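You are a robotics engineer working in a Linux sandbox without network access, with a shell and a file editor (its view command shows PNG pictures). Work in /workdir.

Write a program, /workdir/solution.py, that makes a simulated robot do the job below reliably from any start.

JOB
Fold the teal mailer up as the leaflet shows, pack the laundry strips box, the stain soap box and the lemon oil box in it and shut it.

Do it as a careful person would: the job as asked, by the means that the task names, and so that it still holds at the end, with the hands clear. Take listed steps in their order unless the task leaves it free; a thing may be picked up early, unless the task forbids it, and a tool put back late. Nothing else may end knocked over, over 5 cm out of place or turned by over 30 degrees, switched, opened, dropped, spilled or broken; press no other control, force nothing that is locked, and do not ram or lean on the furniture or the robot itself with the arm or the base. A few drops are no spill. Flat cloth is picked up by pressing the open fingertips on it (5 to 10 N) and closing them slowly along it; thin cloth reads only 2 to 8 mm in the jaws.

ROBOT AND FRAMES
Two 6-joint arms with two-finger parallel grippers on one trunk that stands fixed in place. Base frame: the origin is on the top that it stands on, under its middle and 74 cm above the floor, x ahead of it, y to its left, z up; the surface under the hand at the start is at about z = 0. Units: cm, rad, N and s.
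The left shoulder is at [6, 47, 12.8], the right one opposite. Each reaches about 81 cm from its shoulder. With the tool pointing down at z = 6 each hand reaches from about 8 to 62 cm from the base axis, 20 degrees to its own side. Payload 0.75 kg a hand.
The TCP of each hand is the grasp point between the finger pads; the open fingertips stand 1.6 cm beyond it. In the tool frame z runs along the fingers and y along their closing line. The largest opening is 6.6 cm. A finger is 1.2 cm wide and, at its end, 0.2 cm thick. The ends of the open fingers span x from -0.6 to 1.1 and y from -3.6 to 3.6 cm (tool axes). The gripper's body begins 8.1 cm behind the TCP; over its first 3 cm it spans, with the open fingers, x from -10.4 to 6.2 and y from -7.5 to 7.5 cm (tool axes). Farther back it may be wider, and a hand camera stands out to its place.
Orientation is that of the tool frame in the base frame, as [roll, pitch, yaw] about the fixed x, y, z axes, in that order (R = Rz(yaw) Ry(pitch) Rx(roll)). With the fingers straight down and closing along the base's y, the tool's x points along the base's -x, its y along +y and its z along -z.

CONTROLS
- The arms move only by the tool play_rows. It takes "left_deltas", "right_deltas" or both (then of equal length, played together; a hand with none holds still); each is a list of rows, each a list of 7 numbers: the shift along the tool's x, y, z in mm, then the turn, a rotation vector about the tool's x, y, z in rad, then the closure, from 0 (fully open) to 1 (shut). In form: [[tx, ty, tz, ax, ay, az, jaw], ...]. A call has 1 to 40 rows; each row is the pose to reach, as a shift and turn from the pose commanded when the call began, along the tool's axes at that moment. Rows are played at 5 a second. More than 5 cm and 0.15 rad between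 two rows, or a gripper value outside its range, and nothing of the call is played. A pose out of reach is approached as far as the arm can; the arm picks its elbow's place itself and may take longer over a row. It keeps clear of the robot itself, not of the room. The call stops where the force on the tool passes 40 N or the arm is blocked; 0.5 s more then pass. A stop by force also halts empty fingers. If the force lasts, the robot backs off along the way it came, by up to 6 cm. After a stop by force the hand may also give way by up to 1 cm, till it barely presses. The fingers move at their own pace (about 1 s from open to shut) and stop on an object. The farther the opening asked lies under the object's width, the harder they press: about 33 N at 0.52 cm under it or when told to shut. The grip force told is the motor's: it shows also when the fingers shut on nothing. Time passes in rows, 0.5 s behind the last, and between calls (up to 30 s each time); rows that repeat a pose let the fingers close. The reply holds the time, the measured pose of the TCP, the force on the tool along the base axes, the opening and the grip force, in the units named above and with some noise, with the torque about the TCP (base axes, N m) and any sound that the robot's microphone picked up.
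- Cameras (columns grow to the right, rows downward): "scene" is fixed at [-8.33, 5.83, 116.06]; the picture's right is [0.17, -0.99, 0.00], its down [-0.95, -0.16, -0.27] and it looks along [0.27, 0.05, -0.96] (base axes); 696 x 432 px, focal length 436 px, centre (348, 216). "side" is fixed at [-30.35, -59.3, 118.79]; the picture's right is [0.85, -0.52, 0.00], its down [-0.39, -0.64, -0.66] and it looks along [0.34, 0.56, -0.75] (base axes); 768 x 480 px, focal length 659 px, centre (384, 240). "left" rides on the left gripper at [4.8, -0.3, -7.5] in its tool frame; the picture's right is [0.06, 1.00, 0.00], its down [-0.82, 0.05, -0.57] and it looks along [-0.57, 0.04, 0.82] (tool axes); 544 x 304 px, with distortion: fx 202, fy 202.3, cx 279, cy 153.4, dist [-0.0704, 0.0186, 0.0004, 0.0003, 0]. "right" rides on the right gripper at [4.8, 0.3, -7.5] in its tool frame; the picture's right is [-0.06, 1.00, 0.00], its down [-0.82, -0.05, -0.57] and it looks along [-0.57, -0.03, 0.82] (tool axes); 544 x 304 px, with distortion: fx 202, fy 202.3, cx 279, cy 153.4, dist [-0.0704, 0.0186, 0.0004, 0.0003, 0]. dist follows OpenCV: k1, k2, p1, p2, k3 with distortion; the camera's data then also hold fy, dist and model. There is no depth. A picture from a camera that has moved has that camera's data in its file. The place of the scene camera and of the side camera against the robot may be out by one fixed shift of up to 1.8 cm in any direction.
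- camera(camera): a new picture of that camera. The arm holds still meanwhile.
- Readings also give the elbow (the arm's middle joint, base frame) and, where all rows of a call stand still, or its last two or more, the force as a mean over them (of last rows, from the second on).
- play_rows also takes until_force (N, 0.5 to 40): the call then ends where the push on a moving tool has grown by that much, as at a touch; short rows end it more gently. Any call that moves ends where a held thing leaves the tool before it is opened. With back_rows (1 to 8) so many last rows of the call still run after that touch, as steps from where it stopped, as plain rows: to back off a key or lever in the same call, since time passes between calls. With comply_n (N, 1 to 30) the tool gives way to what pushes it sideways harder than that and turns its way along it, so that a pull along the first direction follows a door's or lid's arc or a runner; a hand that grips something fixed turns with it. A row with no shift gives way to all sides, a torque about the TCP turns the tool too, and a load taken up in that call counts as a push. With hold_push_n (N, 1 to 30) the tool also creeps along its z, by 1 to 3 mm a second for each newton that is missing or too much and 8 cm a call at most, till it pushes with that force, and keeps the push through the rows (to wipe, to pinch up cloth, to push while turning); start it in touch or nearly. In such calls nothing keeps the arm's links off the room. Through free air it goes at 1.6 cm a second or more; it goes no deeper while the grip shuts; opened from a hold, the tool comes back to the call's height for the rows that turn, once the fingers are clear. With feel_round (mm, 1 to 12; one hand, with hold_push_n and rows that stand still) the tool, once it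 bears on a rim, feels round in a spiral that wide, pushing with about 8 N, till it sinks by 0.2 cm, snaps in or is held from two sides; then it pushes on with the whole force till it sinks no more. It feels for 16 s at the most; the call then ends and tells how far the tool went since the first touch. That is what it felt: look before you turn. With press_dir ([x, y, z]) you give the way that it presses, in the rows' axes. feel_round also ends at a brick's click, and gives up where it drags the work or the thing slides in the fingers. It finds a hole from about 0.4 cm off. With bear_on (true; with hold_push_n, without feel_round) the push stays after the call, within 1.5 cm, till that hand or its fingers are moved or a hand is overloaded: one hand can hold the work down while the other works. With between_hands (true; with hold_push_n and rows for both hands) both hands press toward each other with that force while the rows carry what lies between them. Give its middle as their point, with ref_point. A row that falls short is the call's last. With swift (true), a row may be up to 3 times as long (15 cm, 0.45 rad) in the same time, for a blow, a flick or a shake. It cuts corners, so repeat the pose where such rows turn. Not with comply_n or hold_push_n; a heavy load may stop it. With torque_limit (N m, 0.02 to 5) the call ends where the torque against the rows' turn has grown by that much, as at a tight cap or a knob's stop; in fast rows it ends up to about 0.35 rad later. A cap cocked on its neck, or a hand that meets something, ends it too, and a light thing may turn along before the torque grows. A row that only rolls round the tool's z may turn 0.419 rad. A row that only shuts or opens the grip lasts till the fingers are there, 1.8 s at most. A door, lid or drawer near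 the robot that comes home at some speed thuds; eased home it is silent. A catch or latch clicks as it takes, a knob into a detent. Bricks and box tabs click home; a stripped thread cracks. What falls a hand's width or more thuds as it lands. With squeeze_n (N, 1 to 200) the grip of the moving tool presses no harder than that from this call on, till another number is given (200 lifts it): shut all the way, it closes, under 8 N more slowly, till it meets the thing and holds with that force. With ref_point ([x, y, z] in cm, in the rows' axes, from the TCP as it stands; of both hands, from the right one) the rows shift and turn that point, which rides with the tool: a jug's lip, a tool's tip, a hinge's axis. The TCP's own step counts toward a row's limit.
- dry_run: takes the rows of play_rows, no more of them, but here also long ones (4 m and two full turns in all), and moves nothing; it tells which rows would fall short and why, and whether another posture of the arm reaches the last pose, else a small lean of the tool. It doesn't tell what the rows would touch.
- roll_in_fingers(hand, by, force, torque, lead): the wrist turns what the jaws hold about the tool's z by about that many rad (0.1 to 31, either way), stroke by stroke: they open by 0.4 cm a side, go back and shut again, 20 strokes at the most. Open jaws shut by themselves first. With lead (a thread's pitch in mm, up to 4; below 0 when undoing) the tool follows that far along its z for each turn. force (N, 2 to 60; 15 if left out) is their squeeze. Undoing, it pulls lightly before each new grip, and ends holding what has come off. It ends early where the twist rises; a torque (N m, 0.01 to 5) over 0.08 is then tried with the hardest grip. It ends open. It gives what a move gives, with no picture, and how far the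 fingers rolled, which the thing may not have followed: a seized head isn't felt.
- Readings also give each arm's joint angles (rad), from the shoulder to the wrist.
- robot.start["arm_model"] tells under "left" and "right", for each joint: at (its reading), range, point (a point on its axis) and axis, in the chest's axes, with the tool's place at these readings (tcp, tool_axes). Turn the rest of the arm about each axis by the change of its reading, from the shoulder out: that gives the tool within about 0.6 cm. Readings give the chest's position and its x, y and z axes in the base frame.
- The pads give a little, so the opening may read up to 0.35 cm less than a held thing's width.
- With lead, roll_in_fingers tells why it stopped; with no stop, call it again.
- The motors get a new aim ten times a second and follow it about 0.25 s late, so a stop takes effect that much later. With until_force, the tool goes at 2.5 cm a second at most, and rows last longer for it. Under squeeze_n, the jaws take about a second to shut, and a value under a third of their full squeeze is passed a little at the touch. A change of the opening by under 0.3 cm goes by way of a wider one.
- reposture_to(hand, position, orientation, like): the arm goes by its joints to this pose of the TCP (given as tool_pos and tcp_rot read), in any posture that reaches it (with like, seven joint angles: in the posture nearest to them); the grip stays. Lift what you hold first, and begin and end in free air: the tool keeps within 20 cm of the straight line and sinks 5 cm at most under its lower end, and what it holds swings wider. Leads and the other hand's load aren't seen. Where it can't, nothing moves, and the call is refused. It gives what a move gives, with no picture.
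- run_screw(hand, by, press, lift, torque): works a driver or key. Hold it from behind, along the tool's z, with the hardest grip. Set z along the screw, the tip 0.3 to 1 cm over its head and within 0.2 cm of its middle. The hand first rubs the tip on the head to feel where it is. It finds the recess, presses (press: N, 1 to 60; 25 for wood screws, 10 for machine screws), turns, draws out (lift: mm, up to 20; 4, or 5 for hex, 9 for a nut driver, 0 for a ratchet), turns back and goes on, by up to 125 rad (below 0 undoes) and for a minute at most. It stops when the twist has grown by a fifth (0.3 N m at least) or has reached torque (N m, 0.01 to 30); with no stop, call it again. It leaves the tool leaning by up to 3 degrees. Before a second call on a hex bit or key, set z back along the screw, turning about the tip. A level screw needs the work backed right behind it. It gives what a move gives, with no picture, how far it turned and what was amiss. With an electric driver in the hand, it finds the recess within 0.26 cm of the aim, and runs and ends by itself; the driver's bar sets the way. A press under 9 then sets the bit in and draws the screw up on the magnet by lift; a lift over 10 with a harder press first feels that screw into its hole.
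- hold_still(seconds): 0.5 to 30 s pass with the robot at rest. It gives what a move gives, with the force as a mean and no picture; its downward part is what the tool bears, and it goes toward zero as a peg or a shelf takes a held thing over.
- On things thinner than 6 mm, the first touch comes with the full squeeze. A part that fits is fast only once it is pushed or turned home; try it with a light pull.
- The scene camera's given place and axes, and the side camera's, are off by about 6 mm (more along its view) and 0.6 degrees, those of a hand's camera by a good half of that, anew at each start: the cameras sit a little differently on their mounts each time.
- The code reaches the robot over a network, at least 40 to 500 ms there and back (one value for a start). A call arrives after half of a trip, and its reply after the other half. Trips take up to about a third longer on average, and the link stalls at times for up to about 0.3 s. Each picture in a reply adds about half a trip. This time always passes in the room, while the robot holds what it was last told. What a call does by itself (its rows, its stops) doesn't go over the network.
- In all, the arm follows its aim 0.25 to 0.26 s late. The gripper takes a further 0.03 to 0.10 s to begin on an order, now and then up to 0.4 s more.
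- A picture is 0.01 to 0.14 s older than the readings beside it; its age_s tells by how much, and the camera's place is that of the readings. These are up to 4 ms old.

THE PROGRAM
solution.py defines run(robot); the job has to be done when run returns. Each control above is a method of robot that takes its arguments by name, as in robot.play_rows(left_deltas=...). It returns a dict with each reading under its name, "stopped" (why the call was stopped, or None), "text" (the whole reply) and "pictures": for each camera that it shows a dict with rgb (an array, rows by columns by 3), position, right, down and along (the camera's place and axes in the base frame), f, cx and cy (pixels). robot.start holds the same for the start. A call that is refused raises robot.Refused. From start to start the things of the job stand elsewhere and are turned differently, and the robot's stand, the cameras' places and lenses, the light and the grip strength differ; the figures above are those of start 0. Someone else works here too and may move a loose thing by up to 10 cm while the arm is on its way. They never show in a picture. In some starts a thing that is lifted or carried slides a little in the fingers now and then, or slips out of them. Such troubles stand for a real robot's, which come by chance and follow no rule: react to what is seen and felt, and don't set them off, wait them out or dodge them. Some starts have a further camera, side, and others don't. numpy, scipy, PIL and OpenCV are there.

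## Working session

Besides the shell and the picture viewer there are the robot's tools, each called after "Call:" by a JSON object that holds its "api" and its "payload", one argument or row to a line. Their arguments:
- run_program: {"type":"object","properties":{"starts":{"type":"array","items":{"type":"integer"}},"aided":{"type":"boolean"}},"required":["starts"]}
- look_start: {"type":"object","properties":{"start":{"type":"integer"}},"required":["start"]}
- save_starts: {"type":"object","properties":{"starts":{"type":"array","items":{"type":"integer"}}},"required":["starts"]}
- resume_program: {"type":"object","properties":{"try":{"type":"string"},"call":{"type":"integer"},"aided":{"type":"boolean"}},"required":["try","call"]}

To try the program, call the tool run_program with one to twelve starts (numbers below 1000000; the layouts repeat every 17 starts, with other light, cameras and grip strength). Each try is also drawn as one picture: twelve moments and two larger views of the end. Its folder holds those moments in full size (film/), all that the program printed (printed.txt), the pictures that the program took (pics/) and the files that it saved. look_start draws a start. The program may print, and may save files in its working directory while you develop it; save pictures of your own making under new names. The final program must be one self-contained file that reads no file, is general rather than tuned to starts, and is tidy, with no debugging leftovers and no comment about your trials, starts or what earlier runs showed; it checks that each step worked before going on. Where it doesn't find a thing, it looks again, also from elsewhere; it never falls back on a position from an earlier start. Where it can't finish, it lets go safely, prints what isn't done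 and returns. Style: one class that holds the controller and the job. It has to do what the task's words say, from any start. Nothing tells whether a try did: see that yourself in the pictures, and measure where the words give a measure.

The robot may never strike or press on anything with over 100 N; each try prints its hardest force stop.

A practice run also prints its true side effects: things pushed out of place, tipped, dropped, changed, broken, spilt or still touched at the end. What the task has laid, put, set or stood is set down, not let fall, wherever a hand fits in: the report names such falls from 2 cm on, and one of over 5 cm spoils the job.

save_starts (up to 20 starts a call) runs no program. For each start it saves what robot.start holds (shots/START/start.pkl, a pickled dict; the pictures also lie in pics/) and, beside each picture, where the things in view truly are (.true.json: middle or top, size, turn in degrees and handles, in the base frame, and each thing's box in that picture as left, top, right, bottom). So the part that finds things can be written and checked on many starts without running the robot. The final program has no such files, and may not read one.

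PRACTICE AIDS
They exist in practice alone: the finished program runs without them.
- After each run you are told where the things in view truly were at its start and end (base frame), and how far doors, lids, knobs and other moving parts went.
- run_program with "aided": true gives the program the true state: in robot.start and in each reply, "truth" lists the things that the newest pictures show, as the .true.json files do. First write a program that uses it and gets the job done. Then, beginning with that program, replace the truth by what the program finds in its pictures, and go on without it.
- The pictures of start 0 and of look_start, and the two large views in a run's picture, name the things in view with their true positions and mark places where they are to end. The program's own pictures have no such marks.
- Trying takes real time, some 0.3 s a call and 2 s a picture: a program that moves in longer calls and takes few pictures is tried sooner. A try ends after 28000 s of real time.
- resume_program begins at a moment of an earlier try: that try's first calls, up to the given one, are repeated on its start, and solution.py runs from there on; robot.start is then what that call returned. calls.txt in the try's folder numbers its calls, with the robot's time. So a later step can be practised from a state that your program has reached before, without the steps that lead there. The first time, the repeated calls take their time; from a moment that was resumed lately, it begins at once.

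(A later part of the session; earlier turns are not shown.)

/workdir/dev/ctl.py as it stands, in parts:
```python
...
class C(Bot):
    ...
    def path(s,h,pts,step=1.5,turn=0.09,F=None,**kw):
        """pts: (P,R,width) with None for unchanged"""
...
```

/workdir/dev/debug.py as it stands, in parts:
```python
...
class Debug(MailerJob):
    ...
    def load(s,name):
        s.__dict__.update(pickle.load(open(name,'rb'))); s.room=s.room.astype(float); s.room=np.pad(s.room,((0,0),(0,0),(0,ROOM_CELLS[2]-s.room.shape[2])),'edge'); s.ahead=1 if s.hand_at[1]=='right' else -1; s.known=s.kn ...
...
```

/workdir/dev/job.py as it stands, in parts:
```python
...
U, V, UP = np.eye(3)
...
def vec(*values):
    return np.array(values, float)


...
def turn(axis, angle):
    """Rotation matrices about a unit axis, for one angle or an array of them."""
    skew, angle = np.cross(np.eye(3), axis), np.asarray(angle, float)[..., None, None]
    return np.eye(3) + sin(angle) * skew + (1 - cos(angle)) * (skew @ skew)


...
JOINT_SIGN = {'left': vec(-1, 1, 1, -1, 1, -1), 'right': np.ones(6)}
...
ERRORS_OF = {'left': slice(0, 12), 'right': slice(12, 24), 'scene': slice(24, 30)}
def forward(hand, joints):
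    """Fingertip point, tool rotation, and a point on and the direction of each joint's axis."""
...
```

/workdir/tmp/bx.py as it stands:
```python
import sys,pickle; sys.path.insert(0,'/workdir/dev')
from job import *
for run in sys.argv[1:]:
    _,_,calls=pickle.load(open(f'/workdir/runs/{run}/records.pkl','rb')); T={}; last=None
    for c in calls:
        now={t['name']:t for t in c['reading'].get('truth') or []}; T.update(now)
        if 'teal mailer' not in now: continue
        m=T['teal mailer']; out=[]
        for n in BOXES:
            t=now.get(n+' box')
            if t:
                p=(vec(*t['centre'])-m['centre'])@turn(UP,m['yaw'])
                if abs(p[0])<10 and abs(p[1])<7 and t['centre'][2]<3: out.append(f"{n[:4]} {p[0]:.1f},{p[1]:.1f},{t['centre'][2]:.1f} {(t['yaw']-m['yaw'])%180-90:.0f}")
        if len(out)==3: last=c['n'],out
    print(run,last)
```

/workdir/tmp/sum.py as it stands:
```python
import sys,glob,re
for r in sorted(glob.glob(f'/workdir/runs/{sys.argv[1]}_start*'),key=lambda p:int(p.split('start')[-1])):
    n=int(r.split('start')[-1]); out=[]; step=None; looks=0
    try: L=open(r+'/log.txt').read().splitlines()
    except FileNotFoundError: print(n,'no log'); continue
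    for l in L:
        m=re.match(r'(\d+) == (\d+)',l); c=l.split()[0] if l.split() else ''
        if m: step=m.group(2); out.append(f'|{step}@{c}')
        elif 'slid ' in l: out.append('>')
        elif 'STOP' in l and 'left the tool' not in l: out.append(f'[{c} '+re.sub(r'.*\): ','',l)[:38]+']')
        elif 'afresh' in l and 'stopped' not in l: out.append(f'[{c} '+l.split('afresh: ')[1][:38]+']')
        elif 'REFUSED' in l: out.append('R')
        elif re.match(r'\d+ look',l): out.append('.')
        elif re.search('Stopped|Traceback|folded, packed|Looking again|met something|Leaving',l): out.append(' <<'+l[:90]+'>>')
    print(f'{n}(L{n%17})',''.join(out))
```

Call:
{"api": "run_program", "payload": {
  "starts": [18,19,21,23,25,26,27,28,29,30,32,33],
  "aided": true
}}

```text
start 18: the program ran to its end; ended at 1493 s after 871 calls; force stops 0; side effects: none; picture: runs/083_start18/film.png
truly, at the start (base frame, cm): teal mailer middle [10.0, -22.5, 0.2], turned 87.0 degrees; laundry strips box middle [5.9, 29.0, 1.7], turned -11.0 degrees; teal mailer inside top [9.6, -22.5, 0.3], turned 87.0 degrees; stain soap box middle [4.1, 20.1, 1.8], turned -11.0 degrees; lemon oil box middle [2.4, 11.8, 1.8], turned -11.0 degrees; teal mailer front wall middle [19.9, -23.0, 0.2], turned to 0.0 degrees (shut 90.0, open 0.0); teal mailer right front ear middle [20.4, -10.2, 0.2], turned to 0.0 degrees (shut 90.0, open 0.0); teal mailer left front ear middle [19.2, -35.9, 0.2], turned to -0.0 degrees (shut 90.0, open 0.0); teal mailer right inner wall middle [11.0, -1.0, 0.2], turned to 0.0 degrees (shut 90.0, open 0.0); teal mailer right wall top middle [10.9, -4.8, 0.2], turned to 0.0 degrees (shut 90.0, open 0.0); teal mailer right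 outer wall middle [10.7, -8.7, 0.2], turned to 0.0 degrees (shut 90.0, open 0.0); teal mailer left outer wall middle [9.3, -36.4, 0.2], turned to 0.0 degrees (shut 90.0, open 0.0); small black board middle [4.2, 20.4, 0.5], turned -11.0 degrees; teal mailer back wall middle [0.0, -22.1, 0.2], turned to -0.0 degrees (shut 90.0, open 0.0); teal mailer right back ear middle [0.8, -9.2, 0.2], turned to 0.0 degrees (shut 90.0, open 0.0); teal mailer left back ear middle [-0.4, -34.9, 0.2], turned to 0.0 degrees (shut 90.0, open 0.0)
truly, at the end (base frame, cm): teal mailer middle [-25.9, 5.3, 0.2], turned 60.0 degrees; laundry strips box middle [-23.6, 10.4, 1.1], turned -29.0 degrees; teal mailer inside top [-26.3, 5.6, 0.3], turned 60.0 degrees; stain soap box middle [-29.2, 0.7, 1.2], turned -32.0 degrees; lemon oil box middle [-26.2, 5.3, 1.2], turned -31.0 degrees; teal mailer left wall top middle [-31.0, -3.3, 7.3], turned to 81.7 degrees (shut 90.0, open 0.0); teal mailer left front ear middle [-27.7, -5.2, 3.8], turned to 89.5 degrees (shut 90.0, open 0.0); teal mailer left lid wing middle [-30.5, -2.2, 4.4], turned to 97.2 degrees (shut 90.0, open 0.0); teal mailer left inner wall middle [-30.8, -3.0, 3.9], turned to 97.7 degrees (shut 90.0, open 0.0); teal mailer left outer wall middle [-31.1, -3.6, 3.7], turned to 89.7 degrees (shut 90.0, open 0.0); teal mailer lid middle [-26.0, 5.4, 7.0], turned to 91.8 degrees (shut 90.0, open 0.0); teal mailer front wall middle [-20.1, 2.0, 3.7], turned to 84.6 degrees (shut 90.0, open 0.0); teal mailer tuck flap middle [-20.7, 2.3, 3.6], turned to 87.7 degrees (shut 90.0, open 0.0); teal mailer right wall top middle [-20.9, 14.0, 7.3], turned to 83.0 degrees (shut 90.0, open 0.0); teal mailer left back ear middle [-34.0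, -1.5, 3.6], turned to 89.6 degrees (shut 90.0, open 0.0); teal mailer right front ear middle [-17.6, 12.1, 3.8], turned to 89.5 degrees (shut 90.0, open 0.0)
truly, parts that move: teal mailer front wall turns from 90 (shut) to 0 (open) degrees: 0 at the start, 0 to 160 on the way, 84.6 at the end; teal mailer right front ear turns from 90 (shut) to 0 (open) degrees: 0 at the start, -73.5 to 104 on the way, 89.5 at the end; teal mailer left front ear turns from 90 (shut) to 0 (open) degrees: -0 at the start, -73.5 to 94.4 on the way, 89.5 at the end; teal mailer right inner wall turns from 90 (shut) to 0 (open) degrees: 0 at the start, 0 to 110.7 on the way, 96.4 at the end; teal mailer right wall top turns from 90 (shut) to 0 (open) degrees: 0 at the start, 0 to 83.2 on the way, 83 at the end; teal mailer right outer wall turns from 90 (shut) to 0 (open) degrees: 0 at the start, -0.1 to 90.3 on the way, 89.6 at the end; teal mailer left outer wall turns from 90 (shut) to 0 (open) degrees: 0 at the start, -0.1 to 90.1 on the way, 89.7 at the end; teal mailer back wall turns from 90 (shut) to 0 (open) degrees: -0 at the start, -0.1 to 90.3 on the way, 90.3 at the end

start 19: the simulator could not run this start; take another

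start 21: the program ran to its end; ended at 1554 s after 951 calls; force stops 0; side effects: none; picture: runs/083_start21/film.png
truly, at the start (base frame, cm): teal mailer middle [10.0, 23.1, 0.2], turned -64.0 degrees; laundry strips box middle [16.9, -22.8, 1.7], turned 128.0 degrees; teal mailer inside top [10.4, 23.3, 0.3], turned -64.0 degrees; stain soap box middle [24.1, -17.3, 1.8], turned 128.0 degrees; lemon oil box middle [30.9, -12.1, 1.8], turned 128.0 degrees; small black board middle [23.9, -17.4, 0.5], turned 128.0 degrees; teal mailer right lid wing middle [33.0, 21.0, 0.2], turned to 0.0 degrees (shut 90.0, open 0.0); teal mailer right back ear middle [24.5, 15.8, 0.2], turned to 0.0 degrees (shut 90.0, open 0.0); teal mailer lid middle [27.8, 31.7, 0.2], turned to -0.0 degrees (shut 90.0, open 0.0); teal mailer right outer wall middle [16.1, 10.6, 0.2], turned to 0.0 degrees (shut 90.0, open 0.0); teal mailer right wall top middle [17.8, 7.1, 0.2], turned to 0.0 degrees (shut 90.0, open 0.0); teal mailer back wall middle [19.0, 27.4, 0.2], turned to -0.0 degrees (shut 90.0, open 0.0); teal mailer right inner wall middle [19.4, 3.6, 0.2], turned to 0.0 degrees (shut 90.0, open 0.0); teal mailer tuck flap middle [36.3, 35.8, 0.2], turned to -0.0 degrees (shut 90.0, open 0.0); teal mailer right front ear middle [6.8, 7.2, 0.2], turned to -0.0 degrees (shut 90.0, open 0.0); teal mailer left lid wing middle [22.7, 42.4, 0.2], turned to 0.0 degrees (shut 90.0, open 0.0)
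truly, at the end (base frame, cm): teal mailer middle [35.5, 5.4, 0.2], turned -60.0 degrees; laundry strips box middle [38.7, 1.1, 1.1], turned -149.0 degrees; teal mailer inside top [35.9, 5.6, 0.3], turned -60.0 degrees; stain soap box middle [33.9, 10.9, 1.2], turned -153.0 degrees; lemon oil box middle [35.9, 6.0, 1.2], turned 30.0 degrees; teal mailer left wall top middle [30.6, 14.1, 7.3], turned to 80.5 degrees (shut 90.0, open 0.0); teal mailer left front ear middle [27.2, 12.1, 3.9], turned to 89.5 degrees (shut 90.0, open 0.0); teal mailer right wall top middle [40.5, -3.3, 7.3], turned to 80.6 degrees (shut 90.0, open 0.0); teal mailer left lid wing middle [31.2, 13.1, 4.4], turned to 96.7 degrees (shut 90.0, open 0.0); teal mailer left inner wall middle [30.7, 13.7, 3.9], turned to 98.9 degrees (shut 90.0, open 0.0); teal mailer left outer wall middle [30.4, 14.3, 3.7], turned to 89.7 degrees (shut 90.0, open 0.0); teal mailer right front ear middle [37.1, -5.3, 3.9], turned to 89.5 degrees (shut 90.0, open 0.0); teal mailer front wall middle [29.6, 2.0, 3.7], turned to 83.9 degrees (shut 90.0, open 0.0); teal mailer tuck flap middle [30.2, 2.3, 3.7], turned to 88.9 degrees (shut 90.0, open 0.0); teal mailer lid middle [35.5, 5.4, 7.1], turned to 90.6 degrees (shut 90.0, open 0.0); teal mailer right lid wing middle [40.0, -2.4, 4.4], turned to 96.4 degrees (shut 90.0, open 0.0)
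truly, parts that move: teal mailer right lid wing turns from 90 (shut) to 0 (open) degrees: 0 at the start, 0 to 172 on the way, 96.4 at the end; teal mailer right back ear turns from 90 (shut) to 0 (open) degrees: 0 at the start, 0 to 146 on the way, 89.6 at the end; teal mailer lid turns from 90 (shut) to 0 (open) degrees: -0 at the start, -0 to 90.8 on the way, 90.6 at the end; teal mailer right outer wall turns from 90 (shut) to 0 (open) degrees: 0 at the start, -0.9 to 90.3 on the way, 89.7 at the end; teal mailer right wall top turns from 90 (shut) to 0 (open) degrees: 0 at the start, -0.1 to 81.5 on the way, 80.6 at the end; teal mailer back wall turns from 90 (shut) to 0 (open) degrees: -0 at the start, -0 to 91.1 on the way, 91.1 at the end; teal mailer right inner wall turns from 90 (shut) to 0 (open) degrees: 0 at the start, 0 to 110.3 on the way, 98.6 at the end; teal mailer tuck flap turns from 90 (shut) to 0 (open) degrees: -0 at the start, -0 to 132.9 on the way, 88.9 at the end

start 23: the simulator could not run this start; take another

start 25: the program ran to its end; ended at 748 s after 408 calls; force stops 0; side effects: none; picture: runs/083_start25/film.png
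truly, at the start (base frame, cm): teal mailer middle [8.5, 25.8, 0.2], turned -61.0 degrees; laundry strips box middle [10.3, -20.3, 1.7], turned 50.0 degrees; teal mailer inside top [8.9, 26.0, 0.3], turned -61.0 degrees; stain soap box middle [17.3, -26.1, 1.8], turned 50.0 degrees; lemon oil box middle [23.9, -31.6, 1.8], turned 50.0 degrees; teal mailer right back ear middle [23.4, 19.4, 0.2], turned to 0.0 degrees (shut 90.0, open 0.0); teal mailer right lid wing middle [31.6, 25.2, 0.2], turned to 0.0 degrees (shut 90.0, open 0.0); teal mailer right inner wall middle [19.1, 7.0, 0.2], turned to 0.0 degrees (shut 90.0, open 0.0); teal mailer right wall top middle [17.2, 10.3, 0.2], turned to 0.0 degrees (shut 90.0, open 0.0); teal mailer right outer wall middle [15.3, 13.7, 0.2], turned to 0.0 degrees (shut 90.0, open 0.0); small black board middle [17.1, -25.9, 0.5], turned 50.0 degrees; teal mailer lid middle [25.7, 35.5, 0.2], turned to -0.0 degrees (shut 90.0, open 0.0); teal mailer back wall middle [17.2, 30.7, 0.2], turned to -0.0 degrees (shut 90.0, open 0.0); teal mailer tuck flap middle [34.0, 40.1, 0.2], turned to -0.0 degrees (shut 90.0, open 0.0); teal mailer right front ear middle [6.3, 9.8, 0.2], turned to -0.0 degrees (shut 90.0, open 0.0); teal mailer front wall middle [-0.1, 21.0, 0.2], turned to 0.0 degrees (shut 90.0, open 0.0)
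truly, at the end (base frame, cm): teal mailer middle [30.6, 14.8, 0.2], turned -59.0 degrees; laundry strips box middle [10.3, -20.3, 1.7], turned 50.0 degrees; teal mailer inside top [30.9, 15.0, 0.3], turned -59.0 degrees; stain soap box middle [17.3, -26.1, 1.8], turned 50.0 degrees; lemon oil box middle [23.9, -31.6, 1.8], turned 50.0 degrees; teal mailer left back ear middle [32.5, 30.9, 0.2], turned to 0.2 degrees (shut 90.0, open 0.0); teal mailer right front ear middle [28.7, -1.2, 0.2], turned to 0.2 degrees (shut 90.0, open 0.0); teal mailer right outer wall middle [37.7, 2.9, 0.2], turned to 0.0 degrees (shut 90.0, open 0.0); teal mailer left outer wall middle [23.5, 26.8, 0.2], turned to 0.1 degrees (shut 90.0, open 0.0); teal mailer right wall top middle [39.6, -0.5, 0.2], turned to -0.0 degrees (shut 90.0, open 0.0); teal mailer left wall top middle [21.6, 30.2, 0.2], turned to -0.0 degrees (shut 90.0, open 0.0); teal mailer left inner wall middle [19.6, 33.5, 0.2], turned to -0.0 degrees (shut 90.0, open 0.0); teal mailer right inner wall middle [41.6, -3.8, 0.2], turned to 0.0 degrees (shut 90.0, open 0.0); teal mailer front wall middle [22.0, 9.8, 0.2], turned to 0.1 degrees (shut 90.0, open 0.0); teal mailer left lid wing middle [41.6, 35.1, 0.2], turned to 0.1 degrees (shut 90.0, open 0.0); teal mailer right back ear middle [45.6, 8.7, 0.2], turned to 0.0 degrees (shut 90.0, open 0.0)
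truly, parts that move: teal mailer right back ear turns from 90 (shut) to 0 (open) degrees: 0 at the start, 0 to 0 on the way, 0 at the end; teal mailer right lid wing turns from 90 (shut) to 0 (open) degrees: 0 at the start, 0 to 0.2 on the way, 0.2 at the end; teal mailer right inner wall turns from 90 (shut) to 0 (open) degrees: 0 at the start, 0 to 0 on the way, 0 at the end; teal mailer right wall top turns from 90 (shut) to 0 (open) degrees: 0 at the start, 0 to 0 on the way, -0 at the end; teal mailer right outer wall turns from 90 (shut) to 0 (open) degrees: 0 at the start, 0 to 0 on the way, 0 at the end; teal mailer lid turns from 90 (shut) to 0 (open) degrees: -0 at the start, -0 to 0.1 on the way, 0.1 at the end; teal mailer back wall turns from 90 (shut) to 0 (open) degrees: -0 at the start, -0.1 to -0 on the way, -0.1 at the end; teal mailer tuck flap turns from 90 (shut) to 0 (open) degrees: -0 at the start, -0 to -0 on the way, 0 at the end

start 26: the simulator could not run this start; take another

start 27: the simulator could not run this start; take another

start 28: the program ran to its end; ended at 1504 s after 888 calls; force stops 0; side effects: none; picture: runs/083_start28/film.png
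truly, at the start (base frame, cm): teal mailer middle [4.9, 18.8, 0.2], turned -85.0 degrees; laundry strips box middle [18.1, -20.0, 1.7], turned -95.0 degrees; teal mailer inside top [5.3, 18.9, 0.3], turned -85.0 degrees; stain soap box middle [9.0, -19.1, 1.8], turned -95.0 degrees; lemon oil box middle [0.6, -18.3, 1.8], turned -95.0 degrees; teal mailer tuck flap middle [33.9, 21.6, 0.2], turned to -0.0 degrees (shut 90.0, open 0.0); teal mailer right lid wing middle [25.7, 8.9, 0.2], turned to 0.0 degrees (shut 90.0, open 0.0); teal mailer lid middle [24.5, 20.7, 0.2], turned to -0.0 degrees (shut 90.0, open 0.0); teal mailer right back ear middle [15.8, 6.9, 0.2], turned to 0.0 degrees (shut 90.0, open 0.0); teal mailer back wall middle [14.8, 19.8, 0.2], turned to -0.0 degrees (shut 90.0, open 0.0); teal mailer left lid wing middle [23.4, 32.5, 0.2], turned to 0.0 degrees (shut 90.0, open 0.0); small black board middle [9.3, -19.1, 0.5], turned -95.0 degrees; teal mailer left back ear middle [13.4, 32.6, 0.2], turned to 0.0 degrees (shut 90.0, open 0.0); teal mailer right outer wall middle [6.2, 5.0, 0.2], turned to 0.0 degrees (shut 90.0, open 0.0); teal mailer right wall top middle [6.5, 1.1, 0.2], turned to 0.0 degrees (shut 90.0, open 0.0); teal mailer right inner wall middle [6.9, -2.7, 0.2], turned to 0.0 degrees (shut 90.0, open 0.0)
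truly, at the end (base frame, cm): teal mailer middle [28.3, -7.4, 0.2], turned -61.0 degrees; laundry strips box middle [31.3, -11.6, 1.1], turned 30.0 degrees; teal mailer inside top [28.6, -7.2, 0.3], turned -61.0 degrees; stain soap box middle [25.8, -2.3, 1.2], turned 29.0 degrees; lemon oil box middle [28.4, -7.0, 1.2], turned 29.0 degrees; teal mailer lid middle [28.7, -7.2, 8.1], turned to 84.0 degrees (shut 90.0, open 0.0); teal mailer tuck flap middle [23.1, -10.4, 5.8], turned to 93.2 degrees (shut 90.0, open 0.0); teal mailer left wall top middle [23.4, 1.3, 7.3], turned to 83.3 degrees (shut 90.0, open 0.0); teal mailer left lid wing middle [24.0, 0.2, 5.5], turned to 99.4 degrees (shut 90.0, open 0.0); teal mailer front wall middle [22.5, -10.7, 3.7], turned to 86.8 degrees (shut 90.0, open 0.0); teal mailer left front ear middle [20.1, -0.5, 3.7], turned to 89.6 degrees (shut 90.0, open 0.0); teal mailer left inner wall middle [23.5, 1.0, 3.8], turned to 96.1 degrees (shut 90.0, open 0.0); teal mailer left outer wall middle [23.2, 1.6, 3.7], turned to 89.6 degrees (shut 90.0, open 0.0); teal mailer right wall top middle [33.2, -16.2, 7.3], turned to 86.2 degrees (shut 90.0, open 0.0); teal mailer left back ear middle [26.5, 3.1, 3.7], turned to 89.6 degrees (shut 90.0, open 0.0); teal mailer right lid wing middle [32.7, -15.1, 5.5], turned to 97.1 degrees (shut 90.0, open 0.0)
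truly, parts that move: teal mailer tuck flap turns from 90 (shut) to 0 (open) degrees: -0 at the start, -0 to 132 on the way, 93.2 at the end; teal mailer right lid wing turns from 90 (shut) to 0 (open) degrees: 0 at the start, -3.1 to 172 on the way, 97.1 at the end; teal mailer lid turns from 90 (shut) to 0 (open) degrees: -0 at the start, -0 to 84.5 on the way, 84 at the end; teal mailer right back ear turns from 90 (shut) to 0 (open) degrees: 0 at the start, 0 to 144.5 on the way, 89.6 at the end; teal mailer back wall turns from 90 (shut) to 0 (open) degrees: -0 at the start, -0.1 to 91.1 on the way, 87.9 at the end; teal mailer left lid wing turns from 90 (shut) to 0 (open) degrees: 0 at the start, 0 to 172 on the way, 99.4 at the end; teal mailer left back ear turns from 90 (shut) to 0 (open) degrees: 0 at the start, 0 to 139.4 on the way, 89.6 at the end; teal mailer right outer wall turns from 90 (shut) to 0 (open) degrees: 0 at the start, -0.3 to 90.3 on the way, 89.6 at the end

start 29: the simulator could not run this start; take another

start 30: the program ran to its end; ended at 996 s after 578 calls; force stops 0; side effects: none; picture: runs/083_start30/film.png
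truly, at the start (base frame, cm): teal mailer middle [11.2, 21.4, 0.2], turned -81.0 degrees; laundry strips box middle [1.9, -29.4, 1.7], turned 99.0 degrees; teal mailer inside top [11.6, 21.5, 0.3], turned -81.0 degrees; stain soap box middle [10.9, -27.9, 1.8], turned 99.0 degrees; lemon oil box middle [19.3, -26.5, 1.8], turned 99.0 degrees; teal mailer right lid wing middle [32.6, 12.7, 0.2], turned to 0.0 degrees (shut 90.0, open 0.0); teal mailer right back ear middle [22.9, 10.2, 0.2], turned to 0.0 degrees (shut 90.0, open 0.0); teal mailer right inner wall middle [14.5, 0.1, 0.2], turned to 0.0 degrees (shut 90.0, open 0.0); teal mailer right wall top middle [13.9, 3.8, 0.2], turned to 0.0 degrees (shut 90.0, open 0.0); teal mailer lid middle [30.8, 24.4, 0.2], turned to -0.0 degrees (shut 90.0, open 0.0); teal mailer right outer wall middle [13.3, 7.7, 0.2], turned to 0.0 degrees (shut 90.0, open 0.0); teal mailer tuck flap middle [40.1, 25.8, 0.2], turned to -0.0 degrees (shut 90.0, open 0.0); teal mailer back wall middle [21.1, 22.9, 0.2], turned to -0.0 degrees (shut 90.0, open 0.0); teal mailer right front ear middle [3.5, 7.2, 0.2], turned to -0.0 degrees (shut 90.0, open 0.0); teal mailer left lid wing middle [29.0, 36.1, 0.2], turned to 0.0 degrees (shut 90.0, open 0.0); small black board middle [10.6, -27.9, 0.5], turned 99.0 degrees
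truly, at the end (base frame, cm): teal mailer middle [40.4, -2.4, 0.2], turned -89.0 degrees; laundry strips box middle [1.9, -29.4, 1.7], turned 99.0 degrees; teal mailer inside top [40.8, -2.4, 0.3], turned -89.0 degrees; stain soap box middle [10.9, -27.9, 1.8], turned 99.0 degrees; lemon oil box middle [19.3, -26.5, 1.8], turned 99.0 degrees; teal mailer left lid wing middle [47.0, 9.6, 13.5], turned to 0.0 degrees (shut 90.0, open 0.0); teal mailer right lid wing middle [47.2, -14.2, 13.5], turned to 0.1 degrees (shut 90.0, open 0.0); teal mailer left wall top middle [40.3, 7.6, 7.3], turned to 80.7 degrees (shut 90.0, open 0.0); teal mailer tuck flap middle [46.9, -2.3, 22.9], turned to 0.1 degrees (shut 90.0, open 0.0); teal mailer right wall top middle [40.5, -12.4, 7.3], turned to 82.6 degrees (shut 90.0, open 0.0); teal mailer left front ear middle [36.7, 7.6, 3.7], turned to 89.6 degrees (shut 90.0, open 0.0); teal mailer right front ear middle [36.9, -12.4, 3.7], turned to 89.6 degrees (shut 90.0, open 0.0); teal mailer lid middle [47.1, -2.3, 13.5], turned to 4.3 degrees (shut 90.0, open 0.0); teal mailer left inner wall middle [40.3, 7.3, 3.9], turned to 98.6 degrees (shut 90.0, open 0.0); teal mailer left outer wall middle [40.3, 8.0, 3.7], turned to 89.7 degrees (shut 90.0, open 0.0); teal mailer right inner wall middle [40.5, -12.0, 3.8], turned to 96.7 degrees (shut 90.0, open 0.0)
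truly, parts that move: teal mailer right lid wing turns from 90 (shut) to 0 (open) degrees: 0 at the start, 0 to 0.1 on the way, 0.1 at the end; teal mailer right back ear turns from 90 (shut) to 0 (open) degrees: 0 at the start, 0 to 143 on the way, 89.5 at the end; teal mailer right inner wall turns from 90 (shut) to 0 (open) degrees: 0 at the start, 0 to 109.7 on the way, 96.7 at the end; teal mailer right wall top turns from 90 (shut) to 0 (open) degrees: 0 at the start, -0.1 to 82.8 on the way, 82.6 at the end; teal mailer lid turns from 90 (shut) to 0 (open) degrees: -0 at the start, -0 to 6.5 on the way, 4.3 at the end; teal mailer right outer wall turns from 90 (shut) to 0 (open) degrees: 0 at the start, -0.1 to 90.3 on the way, 89.6 at the end; teal mailer tuck flap turns from 90 (shut) to 0 (open) degrees: -0 at the start, -0 to 0.1 on the way, 0.1 at the end; teal mailer back wall turns from 90 (shut) to 0 (open) degrees: -0 at the start, -0 to 87.4 on the way, 86.8 at the end

start 32: the program ran to its end; ended at 1318 s after 725 calls; force stops 0; side effects: none; picture: runs/083_start32/film.png
truly, at the start (base frame, cm): teal mailer middle [2.5, 20.1, 0.2], turned -87.0 degrees; laundry strips box middle [5.3, -25.3, 1.7], turned 106.0 degrees; teal mailer inside top [2.9, 20.2, 0.3], turned -87.0 degrees; stain soap box middle [14.1, -22.9, 1.8], turned 106.0 degrees; lemon oil box middle [22.3, -20.6, 1.8], turned 106.0 degrees; teal mailer right lid wing middle [22.9, 9.3, 0.2], turned to 0.0 degrees (shut 90.0, open 0.0); teal mailer tuck flap middle [31.6, 21.6, 0.2], turned to -0.0 degrees (shut 90.0, open 0.0); teal mailer lid middle [22.2, 21.1, 0.2], turned to -0.0 degrees (shut 90.0, open 0.0); teal mailer right back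 ear middle [12.9, 7.8, 0.2], turned to 0.0 degrees (shut 90.0, open 0.0); small black board middle [13.8, -23.0, 0.5], turned 106.0 degrees; teal mailer back wall middle [12.4, 20.6, 0.2], turned to -0.0 degrees (shut 90.0, open 0.0); teal mailer right wall top middle [3.4, 2.4, 0.2], turned to 0.0 degrees (shut 90.0, open 0.0); teal mailer left lid wing middle [21.6, 33.0, 0.2], turned to 0.0 degrees (shut 90.0, open 0.0); teal mailer right outer wall middle [3.2, 6.3, 0.2], turned to 0.0 degrees (shut 90.0, open 0.0); teal mailer right inner wall middle [3.6, -1.4, 0.2], turned to 0.0 degrees (shut 90.0, open 0.0); teal mailer left back ear middle [11.6, 33.5, 0.2], turned to 0.0 degrees (shut 90.0, open 0.0)
truly, at the end (base frame, cm): teal mailer middle [35.3, -2.8, 0.2], turned -119.0 degrees; laundry strips box middle [33.5, -7.9, 1.1], turned 152.0 degrees; teal mailer inside top [35.7, -3.0, 0.3], turned -119.0 degrees; stain soap box middle [38.7, 1.9, 1.2], turned 150.0 degrees; lemon oil box middle [36.0, -2.7, 1.2], turned 151.0 degrees; teal mailer right wall top middle [30.5, -11.6, 7.3], turned to 84.4 degrees (shut 90.0, open 0.0); teal mailer right front ear middle [27.2, -9.7, 3.8], turned to 89.5 degrees (shut 90.0, open 0.0); teal mailer right lid wing middle [31.3, -10.7, 4.4], turned to 96.5 degrees (shut 90.0, open 0.0); teal mailer right outer wall middle [30.3, -11.9, 3.7], turned to 89.6 degrees (shut 90.0, open 0.0); teal mailer left wall top middle [40.2, 6.0, 7.3], turned to 84.0 degrees (shut 90.0, open 0.0); teal mailer right inner wall middle [30.7, -11.2, 3.8], turned to 95.0 degrees (shut 90.0, open 0.0); teal mailer left front ear middle [36.9, 7.8, 3.8], turned to 89.5 degrees (shut 90.0, open 0.0); teal mailer front wall middle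 [29.5, 0.4, 3.7], turned to 86.1 degrees (shut 90.0, open 0.0); teal mailer lid middle [35.5, -2.9, 7.0], turned to 92.7 degrees (shut 90.0, open 0.0); teal mailer right back ear middle [33.6, -13.3, 3.6], turned to 89.6 degrees (shut 90.0, open 0.0); teal mailer tuck flap middle [30.0, 0.1, 3.6], turned to 86.7 degrees (shut 90.0, open 0.0)
truly, parts that move: teal mailer right lid wing turns from 90 (shut) to 0 (open) degrees: 0 at the start, 0 to 172 on the way, 96.5 at the end; teal mailer tuck flap turns from 90 (shut) to 0 (open) degrees: -0 at the start, -0 to 134.5 on the way, 86.7 at the end; teal mailer lid turns from 90 (shut) to 0 (open) degrees: -0 at the start, -0.1 to 92.7 on the way, 92.7 at the end; teal mailer right back ear turns from 90 (shut) to 0 (open) degrees: 0 at the start, 0 to 149.4 on the way, 89.6 at the end; teal mailer back wall turns from 90 (shut) to 0 (open) degrees: -0 at the start, -0.1 to 90 on the way, 89.4 at the end; teal mailer right wall top turns from 90 (shut) to 0 (open) degrees: 0 at the start, 0 to 84.5 on the way, 84.4 at the end; teal mailer left lid wing turns from 90 (shut) to 0 (open) degrees: 0 at the start, 0 to 172 on the way, 96.6 at the end; teal mailer right outer wall turns from 90 (shut) to 0 (open) degrees: 0 at the start, -0.1 to 90.3 on the way, 89.6 at the end

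start 33: the program ran to its end; ended at 1218 s after 730 calls; force stops 0; side effects: none; picture: runs/083_start33/film.png
truly, at the start (base frame, cm): teal mailer middle [-0.1, 24.9, 0.2], turned -74.0 degrees; laundry strips box middle [13.5, -20.8, 1.7], turned 85.0 degrees; teal mailer inside top [0.3, 25.0, 0.3], turned -74.0 degrees; stain soap box middle [22.5, -21.6, 1.8], turned 85.0 degrees; lemon oil box middle [31.0, -22.4, 1.8], turned 85.0 degrees; teal mailer right lid wing middle [22.2, 18.8, 0.2], turned to 0.0 degrees (shut 90.0, open 0.0); teal mailer tuck flap middle [28.0, 32.7, 0.2], turned to -0.0 degrees (shut 90.0, open 0.0); teal mailer lid middle [18.9, 30.2, 0.2], turned to -0.0 degrees (shut 90.0, open 0.0); small black board middle [22.2, -21.6, 0.5], turned 85.0 degrees; teal mailer right back ear middle [12.8, 15.1, 0.2], turned to 0.0 degrees (shut 90.0, open 0.0); teal mailer back wall middle [9.5, 27.6, 0.2], turned to -0.0 degrees (shut 90.0, open 0.0); teal mailer left lid wing middle [15.8, 41.7, 0.2], turned to 0.0 degrees (shut 90.0, open 0.0); teal mailer right inner wall middle [5.7, 4.1, 0.2], turned to 0.0 degrees (shut 90.0, open 0.0); teal mailer right outer wall middle [3.6, 11.5, 0.2], turned to 0.0 degrees (shut 90.0, open 0.0); teal mailer right wall top middle [4.7, 7.8, 0.2], turned to 0.0 degrees (shut 90.0, open 0.0)
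truly, at the end (base frame, cm): teal mailer middle [36.0, 3.1, 0.2], turned -60.0 degrees; laundry strips box middle [39.5, -1.1, 1.1], turned -149.0 degrees; teal mailer inside top [36.4, 3.3, 0.3], turned -60.0 degrees; stain soap box middle [33.6, 8.4, 1.2], turned -150.0 degrees; lemon oil box middle [36.6, 3.8, 1.2], turned -149.0 degrees; teal mailer left wall top middle [31.0, 11.8, 7.3], turned to 82.6 degrees (shut 90.0, open 0.0); teal mailer right wall top middle [41.0, -5.6, 7.3], turned to 83.2 degrees (shut 90.0, open 0.0); teal mailer left front ear middle [27.8, 10.0, 3.8], turned to 89.6 degrees (shut 90.0, open 0.0); teal mailer right front ear middle [37.7, -7.4, 3.8], turned to 89.6 degrees (shut 90.0, open 0.0); teal mailer left lid wing middle [31.6, 10.9, 4.4], turned to 95.8 degrees (shut 90.0, open 0.0); teal mailer left inner wall middle [31.2, 11.5, 3.8], turned to 96.8 degrees (shut 90.0, open 0.0); teal mailer left outer wall middle [30.9, 12.1, 3.7], turned to 89.7 degrees (shut 90.0, open 0.0); teal mailer right lid wing middle [40.5, -4.6, 4.4], turned to 95.6 degrees (shut 90.0, open 0.0); teal mailer right inner wall middle [40.8, -5.2, 3.8], turned to 96.2 degrees (shut 90.0, open 0.0); teal mailer right outer wall middle [41.2, -5.9, 3.7], turned to 89.7 degrees (shut 90.0, open 0.0); teal mailer lid middle [36.0, 3.1, 7.0], turned to 91.0 degrees (shut 90.0, open 0.0)
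truly, parts that move: teal mailer right lid wing turns from 90 (shut) to 0 (open) degrees: 0 at the start, 0 to 172 on the way, 95.6 at the end; teal mailer tuck flap turns from 90 (shut) to 0 (open) degrees: -0 at the start, -0 to 134.3 on the way, 88.6 at the end; teal mailer lid turns from 90 (shut) to 0 (open) degrees: -0 at the start, -1.3 to 91 on the way, 91 at the end; teal mailer right back ear turns from 90 (shut) to 0 (open) degrees: 0 at the start, 0 to 143.8 on the way, 89.6 at the end; teal mailer back wall turns from 90 (shut) to 0 (open) degrees: -0 at the start, -0 to 91.1 on the way, 91.1 at the end; teal mailer left lid wing turns from 90 (shut) to 0 (open) degrees: 0 at the start, 0 to 172 on the way, 95.8 at the end; teal mailer right inner wall turns from 90 (shut) to 0 (open) degrees: 0 at the start, -0.1 to 101 on the way, 96.2 at the end; teal mailer right outer wall turns from 90 (shut) to 0 (open) degrees: 0 at the start, 0 to 90.3 on the way, 89.7 at the end
```

```bash
cd /workdir; python tmp/sum.py 083; for s in 19 23 26 27 29; do echo "--$s"; ls -la --time-style=full-iso runs/083_start$s | cut -c24-80 | tail -3; tail -2 runs/083_start$s/log.txt | cut -c1-160; done; free -g
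```

```text
18(L1) |0@0R.>.>.>..|1@120.|2@158.>.>.|3@226.>.|4@272.|5@298.>.|6@343.>.|7@388.>.|8@432.>.|9@489.>.|10@545.|11@574[581 the box does not show under the hand].[595 the box does not show under the hand]..|12@633.|13@669.>.|14@728.>.|15@778.>.|16@832.>. <<871 The mailer is folded, packed and shut.>>
19(L2) |0@0.>..|1@77
21(L4) |0@0.>.>..|1@103.|2@141.>.|3@192.>.>...|4@311.>.|5@357.>.|6@402.>.|7@448.>.|8@492.>.|9@554.>.|10@612.>[650 the mailer has moved]..|11@688.>.|12@736.|13@769.>.|14@819..|15@879.>.|16@933. <<951 The mailer is folded, packed and shut.>>
23(L6) |0@0.>..|1@82
25(L8) |0@0.>..|1@73.>....>..... <<408 Stopped, since it did not take in 8 tries. Not done: lift the front wall off the table>>
26(L9) |0@0.>..|1@80
27(L10) |0@0.>..|1@76.|2@113
28(L11) |0@0.>.>..|1@119.|2@157.>.|3@204.>.|4@248.|5@276.|6@302.>.|7@347.|8@373.>.|9@431.>.|10@489.|11@518.|12@547.|13@579.>.|14@627.>..|15@704.>....|16@855.> <<888 Stopped, since the lid does not go all the way down. Not done: shut the lid>>
29(L12) |0@0.>..|1@78
30(L13) |0@0.>..|1@79.>.|2@133.>.|3@184.>.|4@232.|5@259.>.|6@304.>.|7@349.|8@375.>.|9@432.>.|10@489[495 the box does not show under the hand].[507 the box does not show under the hand].[520 the box does not show under the hand].[533 the box does not show under the hand].[545 the box does not show under the hand].[558 the box does not show under the hand].[571 the box does not show under the hand]. <<578 Stopped, since it did not take in 7 tries. Not done: pack the laundry strips box; pack>>
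32(L15) |0@0.>..|1@79.>.|2@133.>.|3@183.>.|4@231.|5@257.|6@283.>.|7@328.|8@354.>.|9@412.>.|10@469.|11@499.|12@528.|13@557.>.|14@605.>.|15@660.|16@689.>. <<725 The mailer is folded, packed and shut.>>
33(L16) |0@0.>.>..|1@114.|2@149.>.|3@200.>.|4@245.|5@271.|6@297.>.|7@343.|8@369.>.|9@425.>.|10@481.|11@510.|12@539.|13@568.>.|14@618.|15@647.>.|16@692.>. <<730 The mailer is folded, packed and shut.>>
--19
ent    4096 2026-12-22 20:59:50.292588264 +0000 pics
ent       0 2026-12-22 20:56:57.987203729 +0000 printed.t
ent     100 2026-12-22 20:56:57.434927586 +0000 solution.
77   plan stay c0.9 left#5/8 m1.9 r1.3
81  glance 22.2,19.7,-111 off 0.5,-0.0,-1 
--23
ent    4096 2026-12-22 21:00:27.278840838 +0000 pics
ent       0 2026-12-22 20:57:00.754259969 +0000 printed.t
ent     100 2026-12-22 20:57:00.236476340 +0000 solution.
82   plan [ 28.5   22.5  -96.72] c1.0 left#5/8 m1.9 r1.1
87  glance 24.1,21.0,-97 off 0.1,-0.3,-0 
--26
ent    4096 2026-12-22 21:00:12.453263034 +0000 pics
ent       0 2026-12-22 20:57:20.810181013 +0000 printed.t
ent     100 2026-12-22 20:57:20.270774529 +0000 solution.
80   plan stay c0.7 left#6/8 m1.9 r1.3
84  glance 20.0,12.7,-81 off -0.4,-0.0,-1 
--27
ent    4096 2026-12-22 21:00:30.559230825 +0000 pics
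ent       0 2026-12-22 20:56:36.765265495 +0000 printed.t
ent     100 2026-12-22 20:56:36.248213867 +0000 solution.
113 look 22.1,16.6,-109 off 0.3,0.1,-0 F=23/24
113 == 2 raise the back wall  cpu 16
--29
ent    4096 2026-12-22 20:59:58.871428710 +0000 pics
ent       0 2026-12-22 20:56:58.739000404 +0000 printed.t
ent     100 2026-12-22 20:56:58.209855648 +0000 solution.
78   plan stay c0.8 left#6/8 m1.9 r0.8
82  glance 20.0,10.1,-74 off -0.2,0.5,-0 
               total        used        free      shared  buff/cache   available
Mem:               3           0           3           0           0           3
Swap:              0           0           0
```

```bash
cd /workdir; dmesg 2>/dev/null | grep -i "killed process" | tail -3 | cut -c1-200; cat > tmp/pr.py <<'E'
import sys,pickle; sys.path.insert(0,'/workdir/dev')
from job import *
_,_,calls=pickle.load(open(f'/workdir/runs/{sys.argv[1]}/records.pkl','rb')); h=sys.argv[2]
for c in calls:
    if int(sys.argv[3])<=c['n']<=int(sys.argv[4]) and c['control']=='play_rows':
        r=c['reading']; q=np.degrees(np.delete(r[h+'_joint angles'],2))*JOINT_SIGN[h]+c['errors'][ERRORS_OF[h]][:6]; M=turn(UP,c['place'][2]); P,R=forward(h,q)[:2]
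        p=(P-c['place']*(1,1,0))@M; z=R[:,2]@M; f=vec(*r[h+'_force'])@M; t=vec(*r[h+'_wrist_torque'])@M; T={x['name']:x for x in r['truth']}
        print(c['n'],f"v{p[1]:.2f} z{p[2]:.2f} lean{np.degrees(np.arcsin(z[1])):.1f},{np.degrees(np.arcsin(z[0])):.1f} f{f[1]:.0f},{f[2]:.0f} t{t[0]:.2f} w{r[h+'_grip_width']} g{r[h+'_gripper_force']}",T.get('teal mailer front wall',{}).get('now'))
E
awk '/== 1 /,0' runs/083_start25/log.txt | cut -c1-110 | head -16; python tmp/pr.py 083_start25 left 95 124; python tmp/pr.py 083_start25 right 95 124 | head -0
```

```text
73 == 1 lift the front wall off the table  cpu 52
73   plan [ 28.5   15.   -57.34] c1.0 left#4/8 m1.9 r1.9
78  glance 24.3,16.0,-57 off -0.1,-0.2,-1 
82    hold l [0.  2.  0.3] [-0.36 -0.35 -0.87] w 0.0 F [ 2. -3.  3.]
91 look 26.7,15.3,-57 off -0.1,-0.2,-0 
91    slid [ 24.27  15.99 -57.34] -> [ 26.68  15.31 -56.74] for [ 28.5   15.   -57.34]
91   plan stay c0.9 left#4/8 m1.9 r1.9
96  glance 26.6,15.3,-57 off -0.0,-0.2,-0 
129 look 27.1,15.7,-57 off -0.0,-0.2,-0 
129   plan stay c0.9 left#4/8 m1.9 r1.9
134  glance 27.1,15.7,-57 off -0.0,-0.2,-0 
166 look 27.7,16.1,-57 off -0.1,-0.2,-1 
166   plan stay c0.9 left#4/8 m1.9 r1.9
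171  glance 27.7,16.1,-57 off -0.1,-0.2,-1 
203 look 28.2,16.5,-57 off -0.0,-0.2,-0 
203   plan [ 28.5   12.5  -56.76] c1.0 left#4/8 m1.9 r1.9
97 v-10.44 z0.87 lean5.1,-0.2 f0,1 t0.01 w6.6 g0.1 0.1
98 v-10.47 z0.16 lean5.1,-0.3 f0,8 t-0.23 w6.6 g0.0 0.1
99 v-10.45 z0.17 lean5.1,-0.4 f-0,-1 t-0.06 w6.59 g0.0 0.1
100 v-10.54 z0.20 lean5.1,-0.2 f-1,12 t-0.35 w6.58 g0.1 0.1
101 v-9.39 z0.18 lean5.0,0.0 f-1,-3 t-0.07 w6.62 g0.0 -0.0
102 v-9.39 z0.18 lean5.0,0.0 f0,15 t-0.47 w6.58 g0.0 -0.0
103 v-9.38 z0.23 lean4.8,0.2 f0,23 t-0.72 w6.56 g0.1 -0.0
104 v-9.33 z0.10 lean3.9,-0.2 f0,21 t-0.61 w6.53 g0.0 -0.0
105 v-9.36 z0.13 lean3.2,0.1 f0,23 t-0.66 w6.53 g0.1 -0.0
106 v-9.35 z0.07 lean2.8,0.0 f-1,21 t-0.70 w6.54 g0.1 -0.0
107 v-9.37 z0.02 lean2.8,-0.1 f0,30 t-0.93 w6.53 g0.1 -0.0
108 v-9.31 z0.06 lean2.5,-0.0 f-0,24 t-0.75 w6.54 g0.1 -0.0
109 v-9.30 z0.06 lean2.3,-0.0 f-1,27 t-0.53 w6.54 g0.0 0.0
110 v-9.33 z0.03 lean2.2,-0.1 f-2,27 t-0.10 w6.54 g0.0 0.0
111 v-9.36 z0.03 lean2.1,0.0 f-0,28 t0.68 w6.54 g0.1 0.0
112 v-9.31 z0.01 lean2.1,0.1 f-2,27 t1.17 w6.51 g15.9 0.1
113 v-9.34 z0.13 lean0.5,-0.0 f-2,26 t1.11 w6.51 g15.4 1.7
114 v-9.33 z0.33 lean-1.9,0.3 f-2,28 t1.21 w6.52 g16.0 4.1
115 v-9.30 z0.57 lean-6.6,0.1 f-2,25 t1.14 w6.52 g15.8 8.5
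116 v-9.19 z0.96 lean-12.3,-0.1 f-1,27 t1.26 w6.51 g15.7 14.1
117 v-8.60 z0.99 lean-18.2,-0.3 f2,19 t0.45 w4.97 g0.0 0.1
118 v-8.41 z1.35 lean-27.4,-0.3 f2,32 t0.66 w4.88 g0.0 0.1
119 v-8.06 z1.78 lean-39.4,-0.2 f2,27 t0.46 w4.83 g0.0 0.1
120 v-7.57 z2.26 lean-54.0,-0.2 f1,25 t0.22 w4.75 g0.1 0.1
121 v-8.94 z1.79 lean-28.0,-0.2 f-0,-2 t-0.10 w5.02 g0.1 0.1
122 v-8.92 z1.81 lean-27.7,0.1 f1,-2 t-0.02 w6.63 g0.0 0.1
124 v-4.99 z9.45 lean-27.7,-0.0 f0,-2 t-0.05 w6.63 g0.1 0.1Exception ignored on flushing sys.stdout:
BrokenPipeError: [Errno 32] Broken pipe
```

```bash
cd /workdir; grep "  box" runs/083_start30/log.txt | cut -c1-120 | head -4; grep "  box stain" runs/083_start18/log.txt | cut -c1-120 | head -5;  grep -B3 -A3 "has moved" runs/083_start21/log.txt | cut -c1-150; python tmp/bx.py 083_start{18,21,28,32,33}; for s in 18 21 28 32 33; do echo $s $(grep -oE "w[RL]=[-0-9/]+" runs/083_start$s/log.txt | tr '\n' ' '); done; cat > tmp/pic.py <<'E'
import sys,pickle,cv2,numpy as np
ims=[]
for a in sys.argv[1:]:
    run,ns=a.split(':'); _,pics,_=pickle.load(open(f'/workdir/runs/{run}/records.pkl','rb'))
    for n in ns.split(','):
        p=min(pics,key=lambda p:abs(p['n']-int(n))); im=cv2.resize(cv2.imdecode(p['png'],1)[...,::-1],(544,304)); cv2.putText(im,f"{run} {p['n']} {p['camera']}",(5,15),0,.5,(0,0,255),1); ims.append(im)
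ims+=[0*ims[0]]*(-len(ims)%2); cv2.imwrite('/workdir/tmp/a.png',np.vstack([np.hstack(ims[i:i+2]) for i in range(0,len(ims),2)]))
E
python tmp/pic.py 083_start30:495,490 083_start18:581,595
```

```text
495   box laundry strips right [  1.88 -29.48 100.     2.5 ] 0.38 off [ 0.02  0.08 -1.    0.  ]
507   box laundry strips right [  1.16 -29.6   99.5    2.5 ] 0.36 off [ 0.74  0.2  -0.5   0.  ]
520   box laundry strips right [  1.16 -29.6   99.5    2.5 ] 0.35 off [ 0.74  0.2  -0.5   0.  ]
533   box laundry strips right [  1.88 -29.48 100.     2.5 ] 0.35 off [ 0.02  0.08 -1.    0.  ]
579   box stain soap left [  3.56  19.92 169.5    2.6 ] 0.92 off [   0.54    0.18 -180.5     0.  ]
581   box stain soap left [  3.56  19.92 169.     2.6 ] 0.48 off [   0.54    0.18 -180.      0.  ]
593   box stain soap left [  3.52  19.88 169.5    2.6 ] 0.91 off [   0.58    0.22 -180.5     0.  ]
595   box stain soap left [  3.52  20.   168.5    2.6 ] 0.41 off [   0.58    0.1  -179.5     0.  ]
607   box stain soap left [  3.48  19.96 169.5    2.6 ] 0.90 off [   0.62    0.14 -180.5     0.  ]
637   box laundry strips right [ 18.   -23.56 116.5    2.5 ] 0.92 off [-0.4  -0.04 -0.5   0.  ]
639   box laundry strips right [ 17.88 -23.44 116.5    2.5 ] 0.89 off [-0.28 -0.16 -0.5   0.  ]
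646  glance 30.4,5.2,-90 off -0.5,-0.2,-0 
650 Starting the step afresh: the mailer has moved
659 look 30.3,5.3,-90 off -0.3,-0.3,-0 Tk=7/0
662   plan stay c1.0 right#0/4 m1.5 r1.1
665   box laundry strips right [ 17.96 -23.48 117.     2.5 ] 0.92 off [-0.36 -0.12  0.    0.  ]
083_start18 (868, ['laun 5.6,0.6,1.1 1', 'stai -5.6,0.6,1.2 -2', 'lemo -0.2,0.3,1.2 -1'])
083_start21 (948, ['laun 5.3,0.6,1.1 1', 'stai -5.6,1.4,1.2 -3', 'lemo -0.3,0.6,1.2 0'])
083_start28 (888, ['laun 5.1,0.6,1.1 1', 'stai -5.7,0.3,1.2 0', 'lemo -0.3,0.3,1.2 0'])
083_start32 (722, ['laun 5.3,0.9,1.1 1', 'stai -5.8,0.7,1.2 -1', 'lemo -0.4,0.6,1.2 0'])
083_start33 (727, ['laun 5.4,0.9,1.1 1', 'stai -5.8,0.6,1.2 0', 'lemo -0.3,0.9,1.2 1'])
18 wL=7/0 wL=7/0 wL=8/0 wL=6/0 wR=-7/0 wR=-7/0 wR=-6/0 wR=8/0 wL=7/0 wR=99/96 wL=99/97
21 wR=7/0 wL=11/0 wR=7/0 wL=13/0 wR=8/0 wL=14/0 wR=12/16 wR=97/97 wL=97/97
28 wR=6/0 wR=7/0 wR=11/0 wR=11/0 wR=10/0 wR=9 wR=10/0 wR=10 wR=12/0 wR=12 wR=12/0 wR=12 wR=12/0 wR=13/0 wR=10 wR=-0/-1 wR=-9/-1 wR=37/14 wL=6/0 wR=35/14 wL=9/0 wR=106/97 wR=105/97 wR=107/97 wL=-6/0 wR=107/97 wL=5/11 wL=5/11 wL=6/13 wL=6/13 wL=9/16 wL=10/16 wL=93/99
32 wR=-6/0 wR=97/97 wL=-6/0 wL=95/97
33 wR=95/96 wL=98/96
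```

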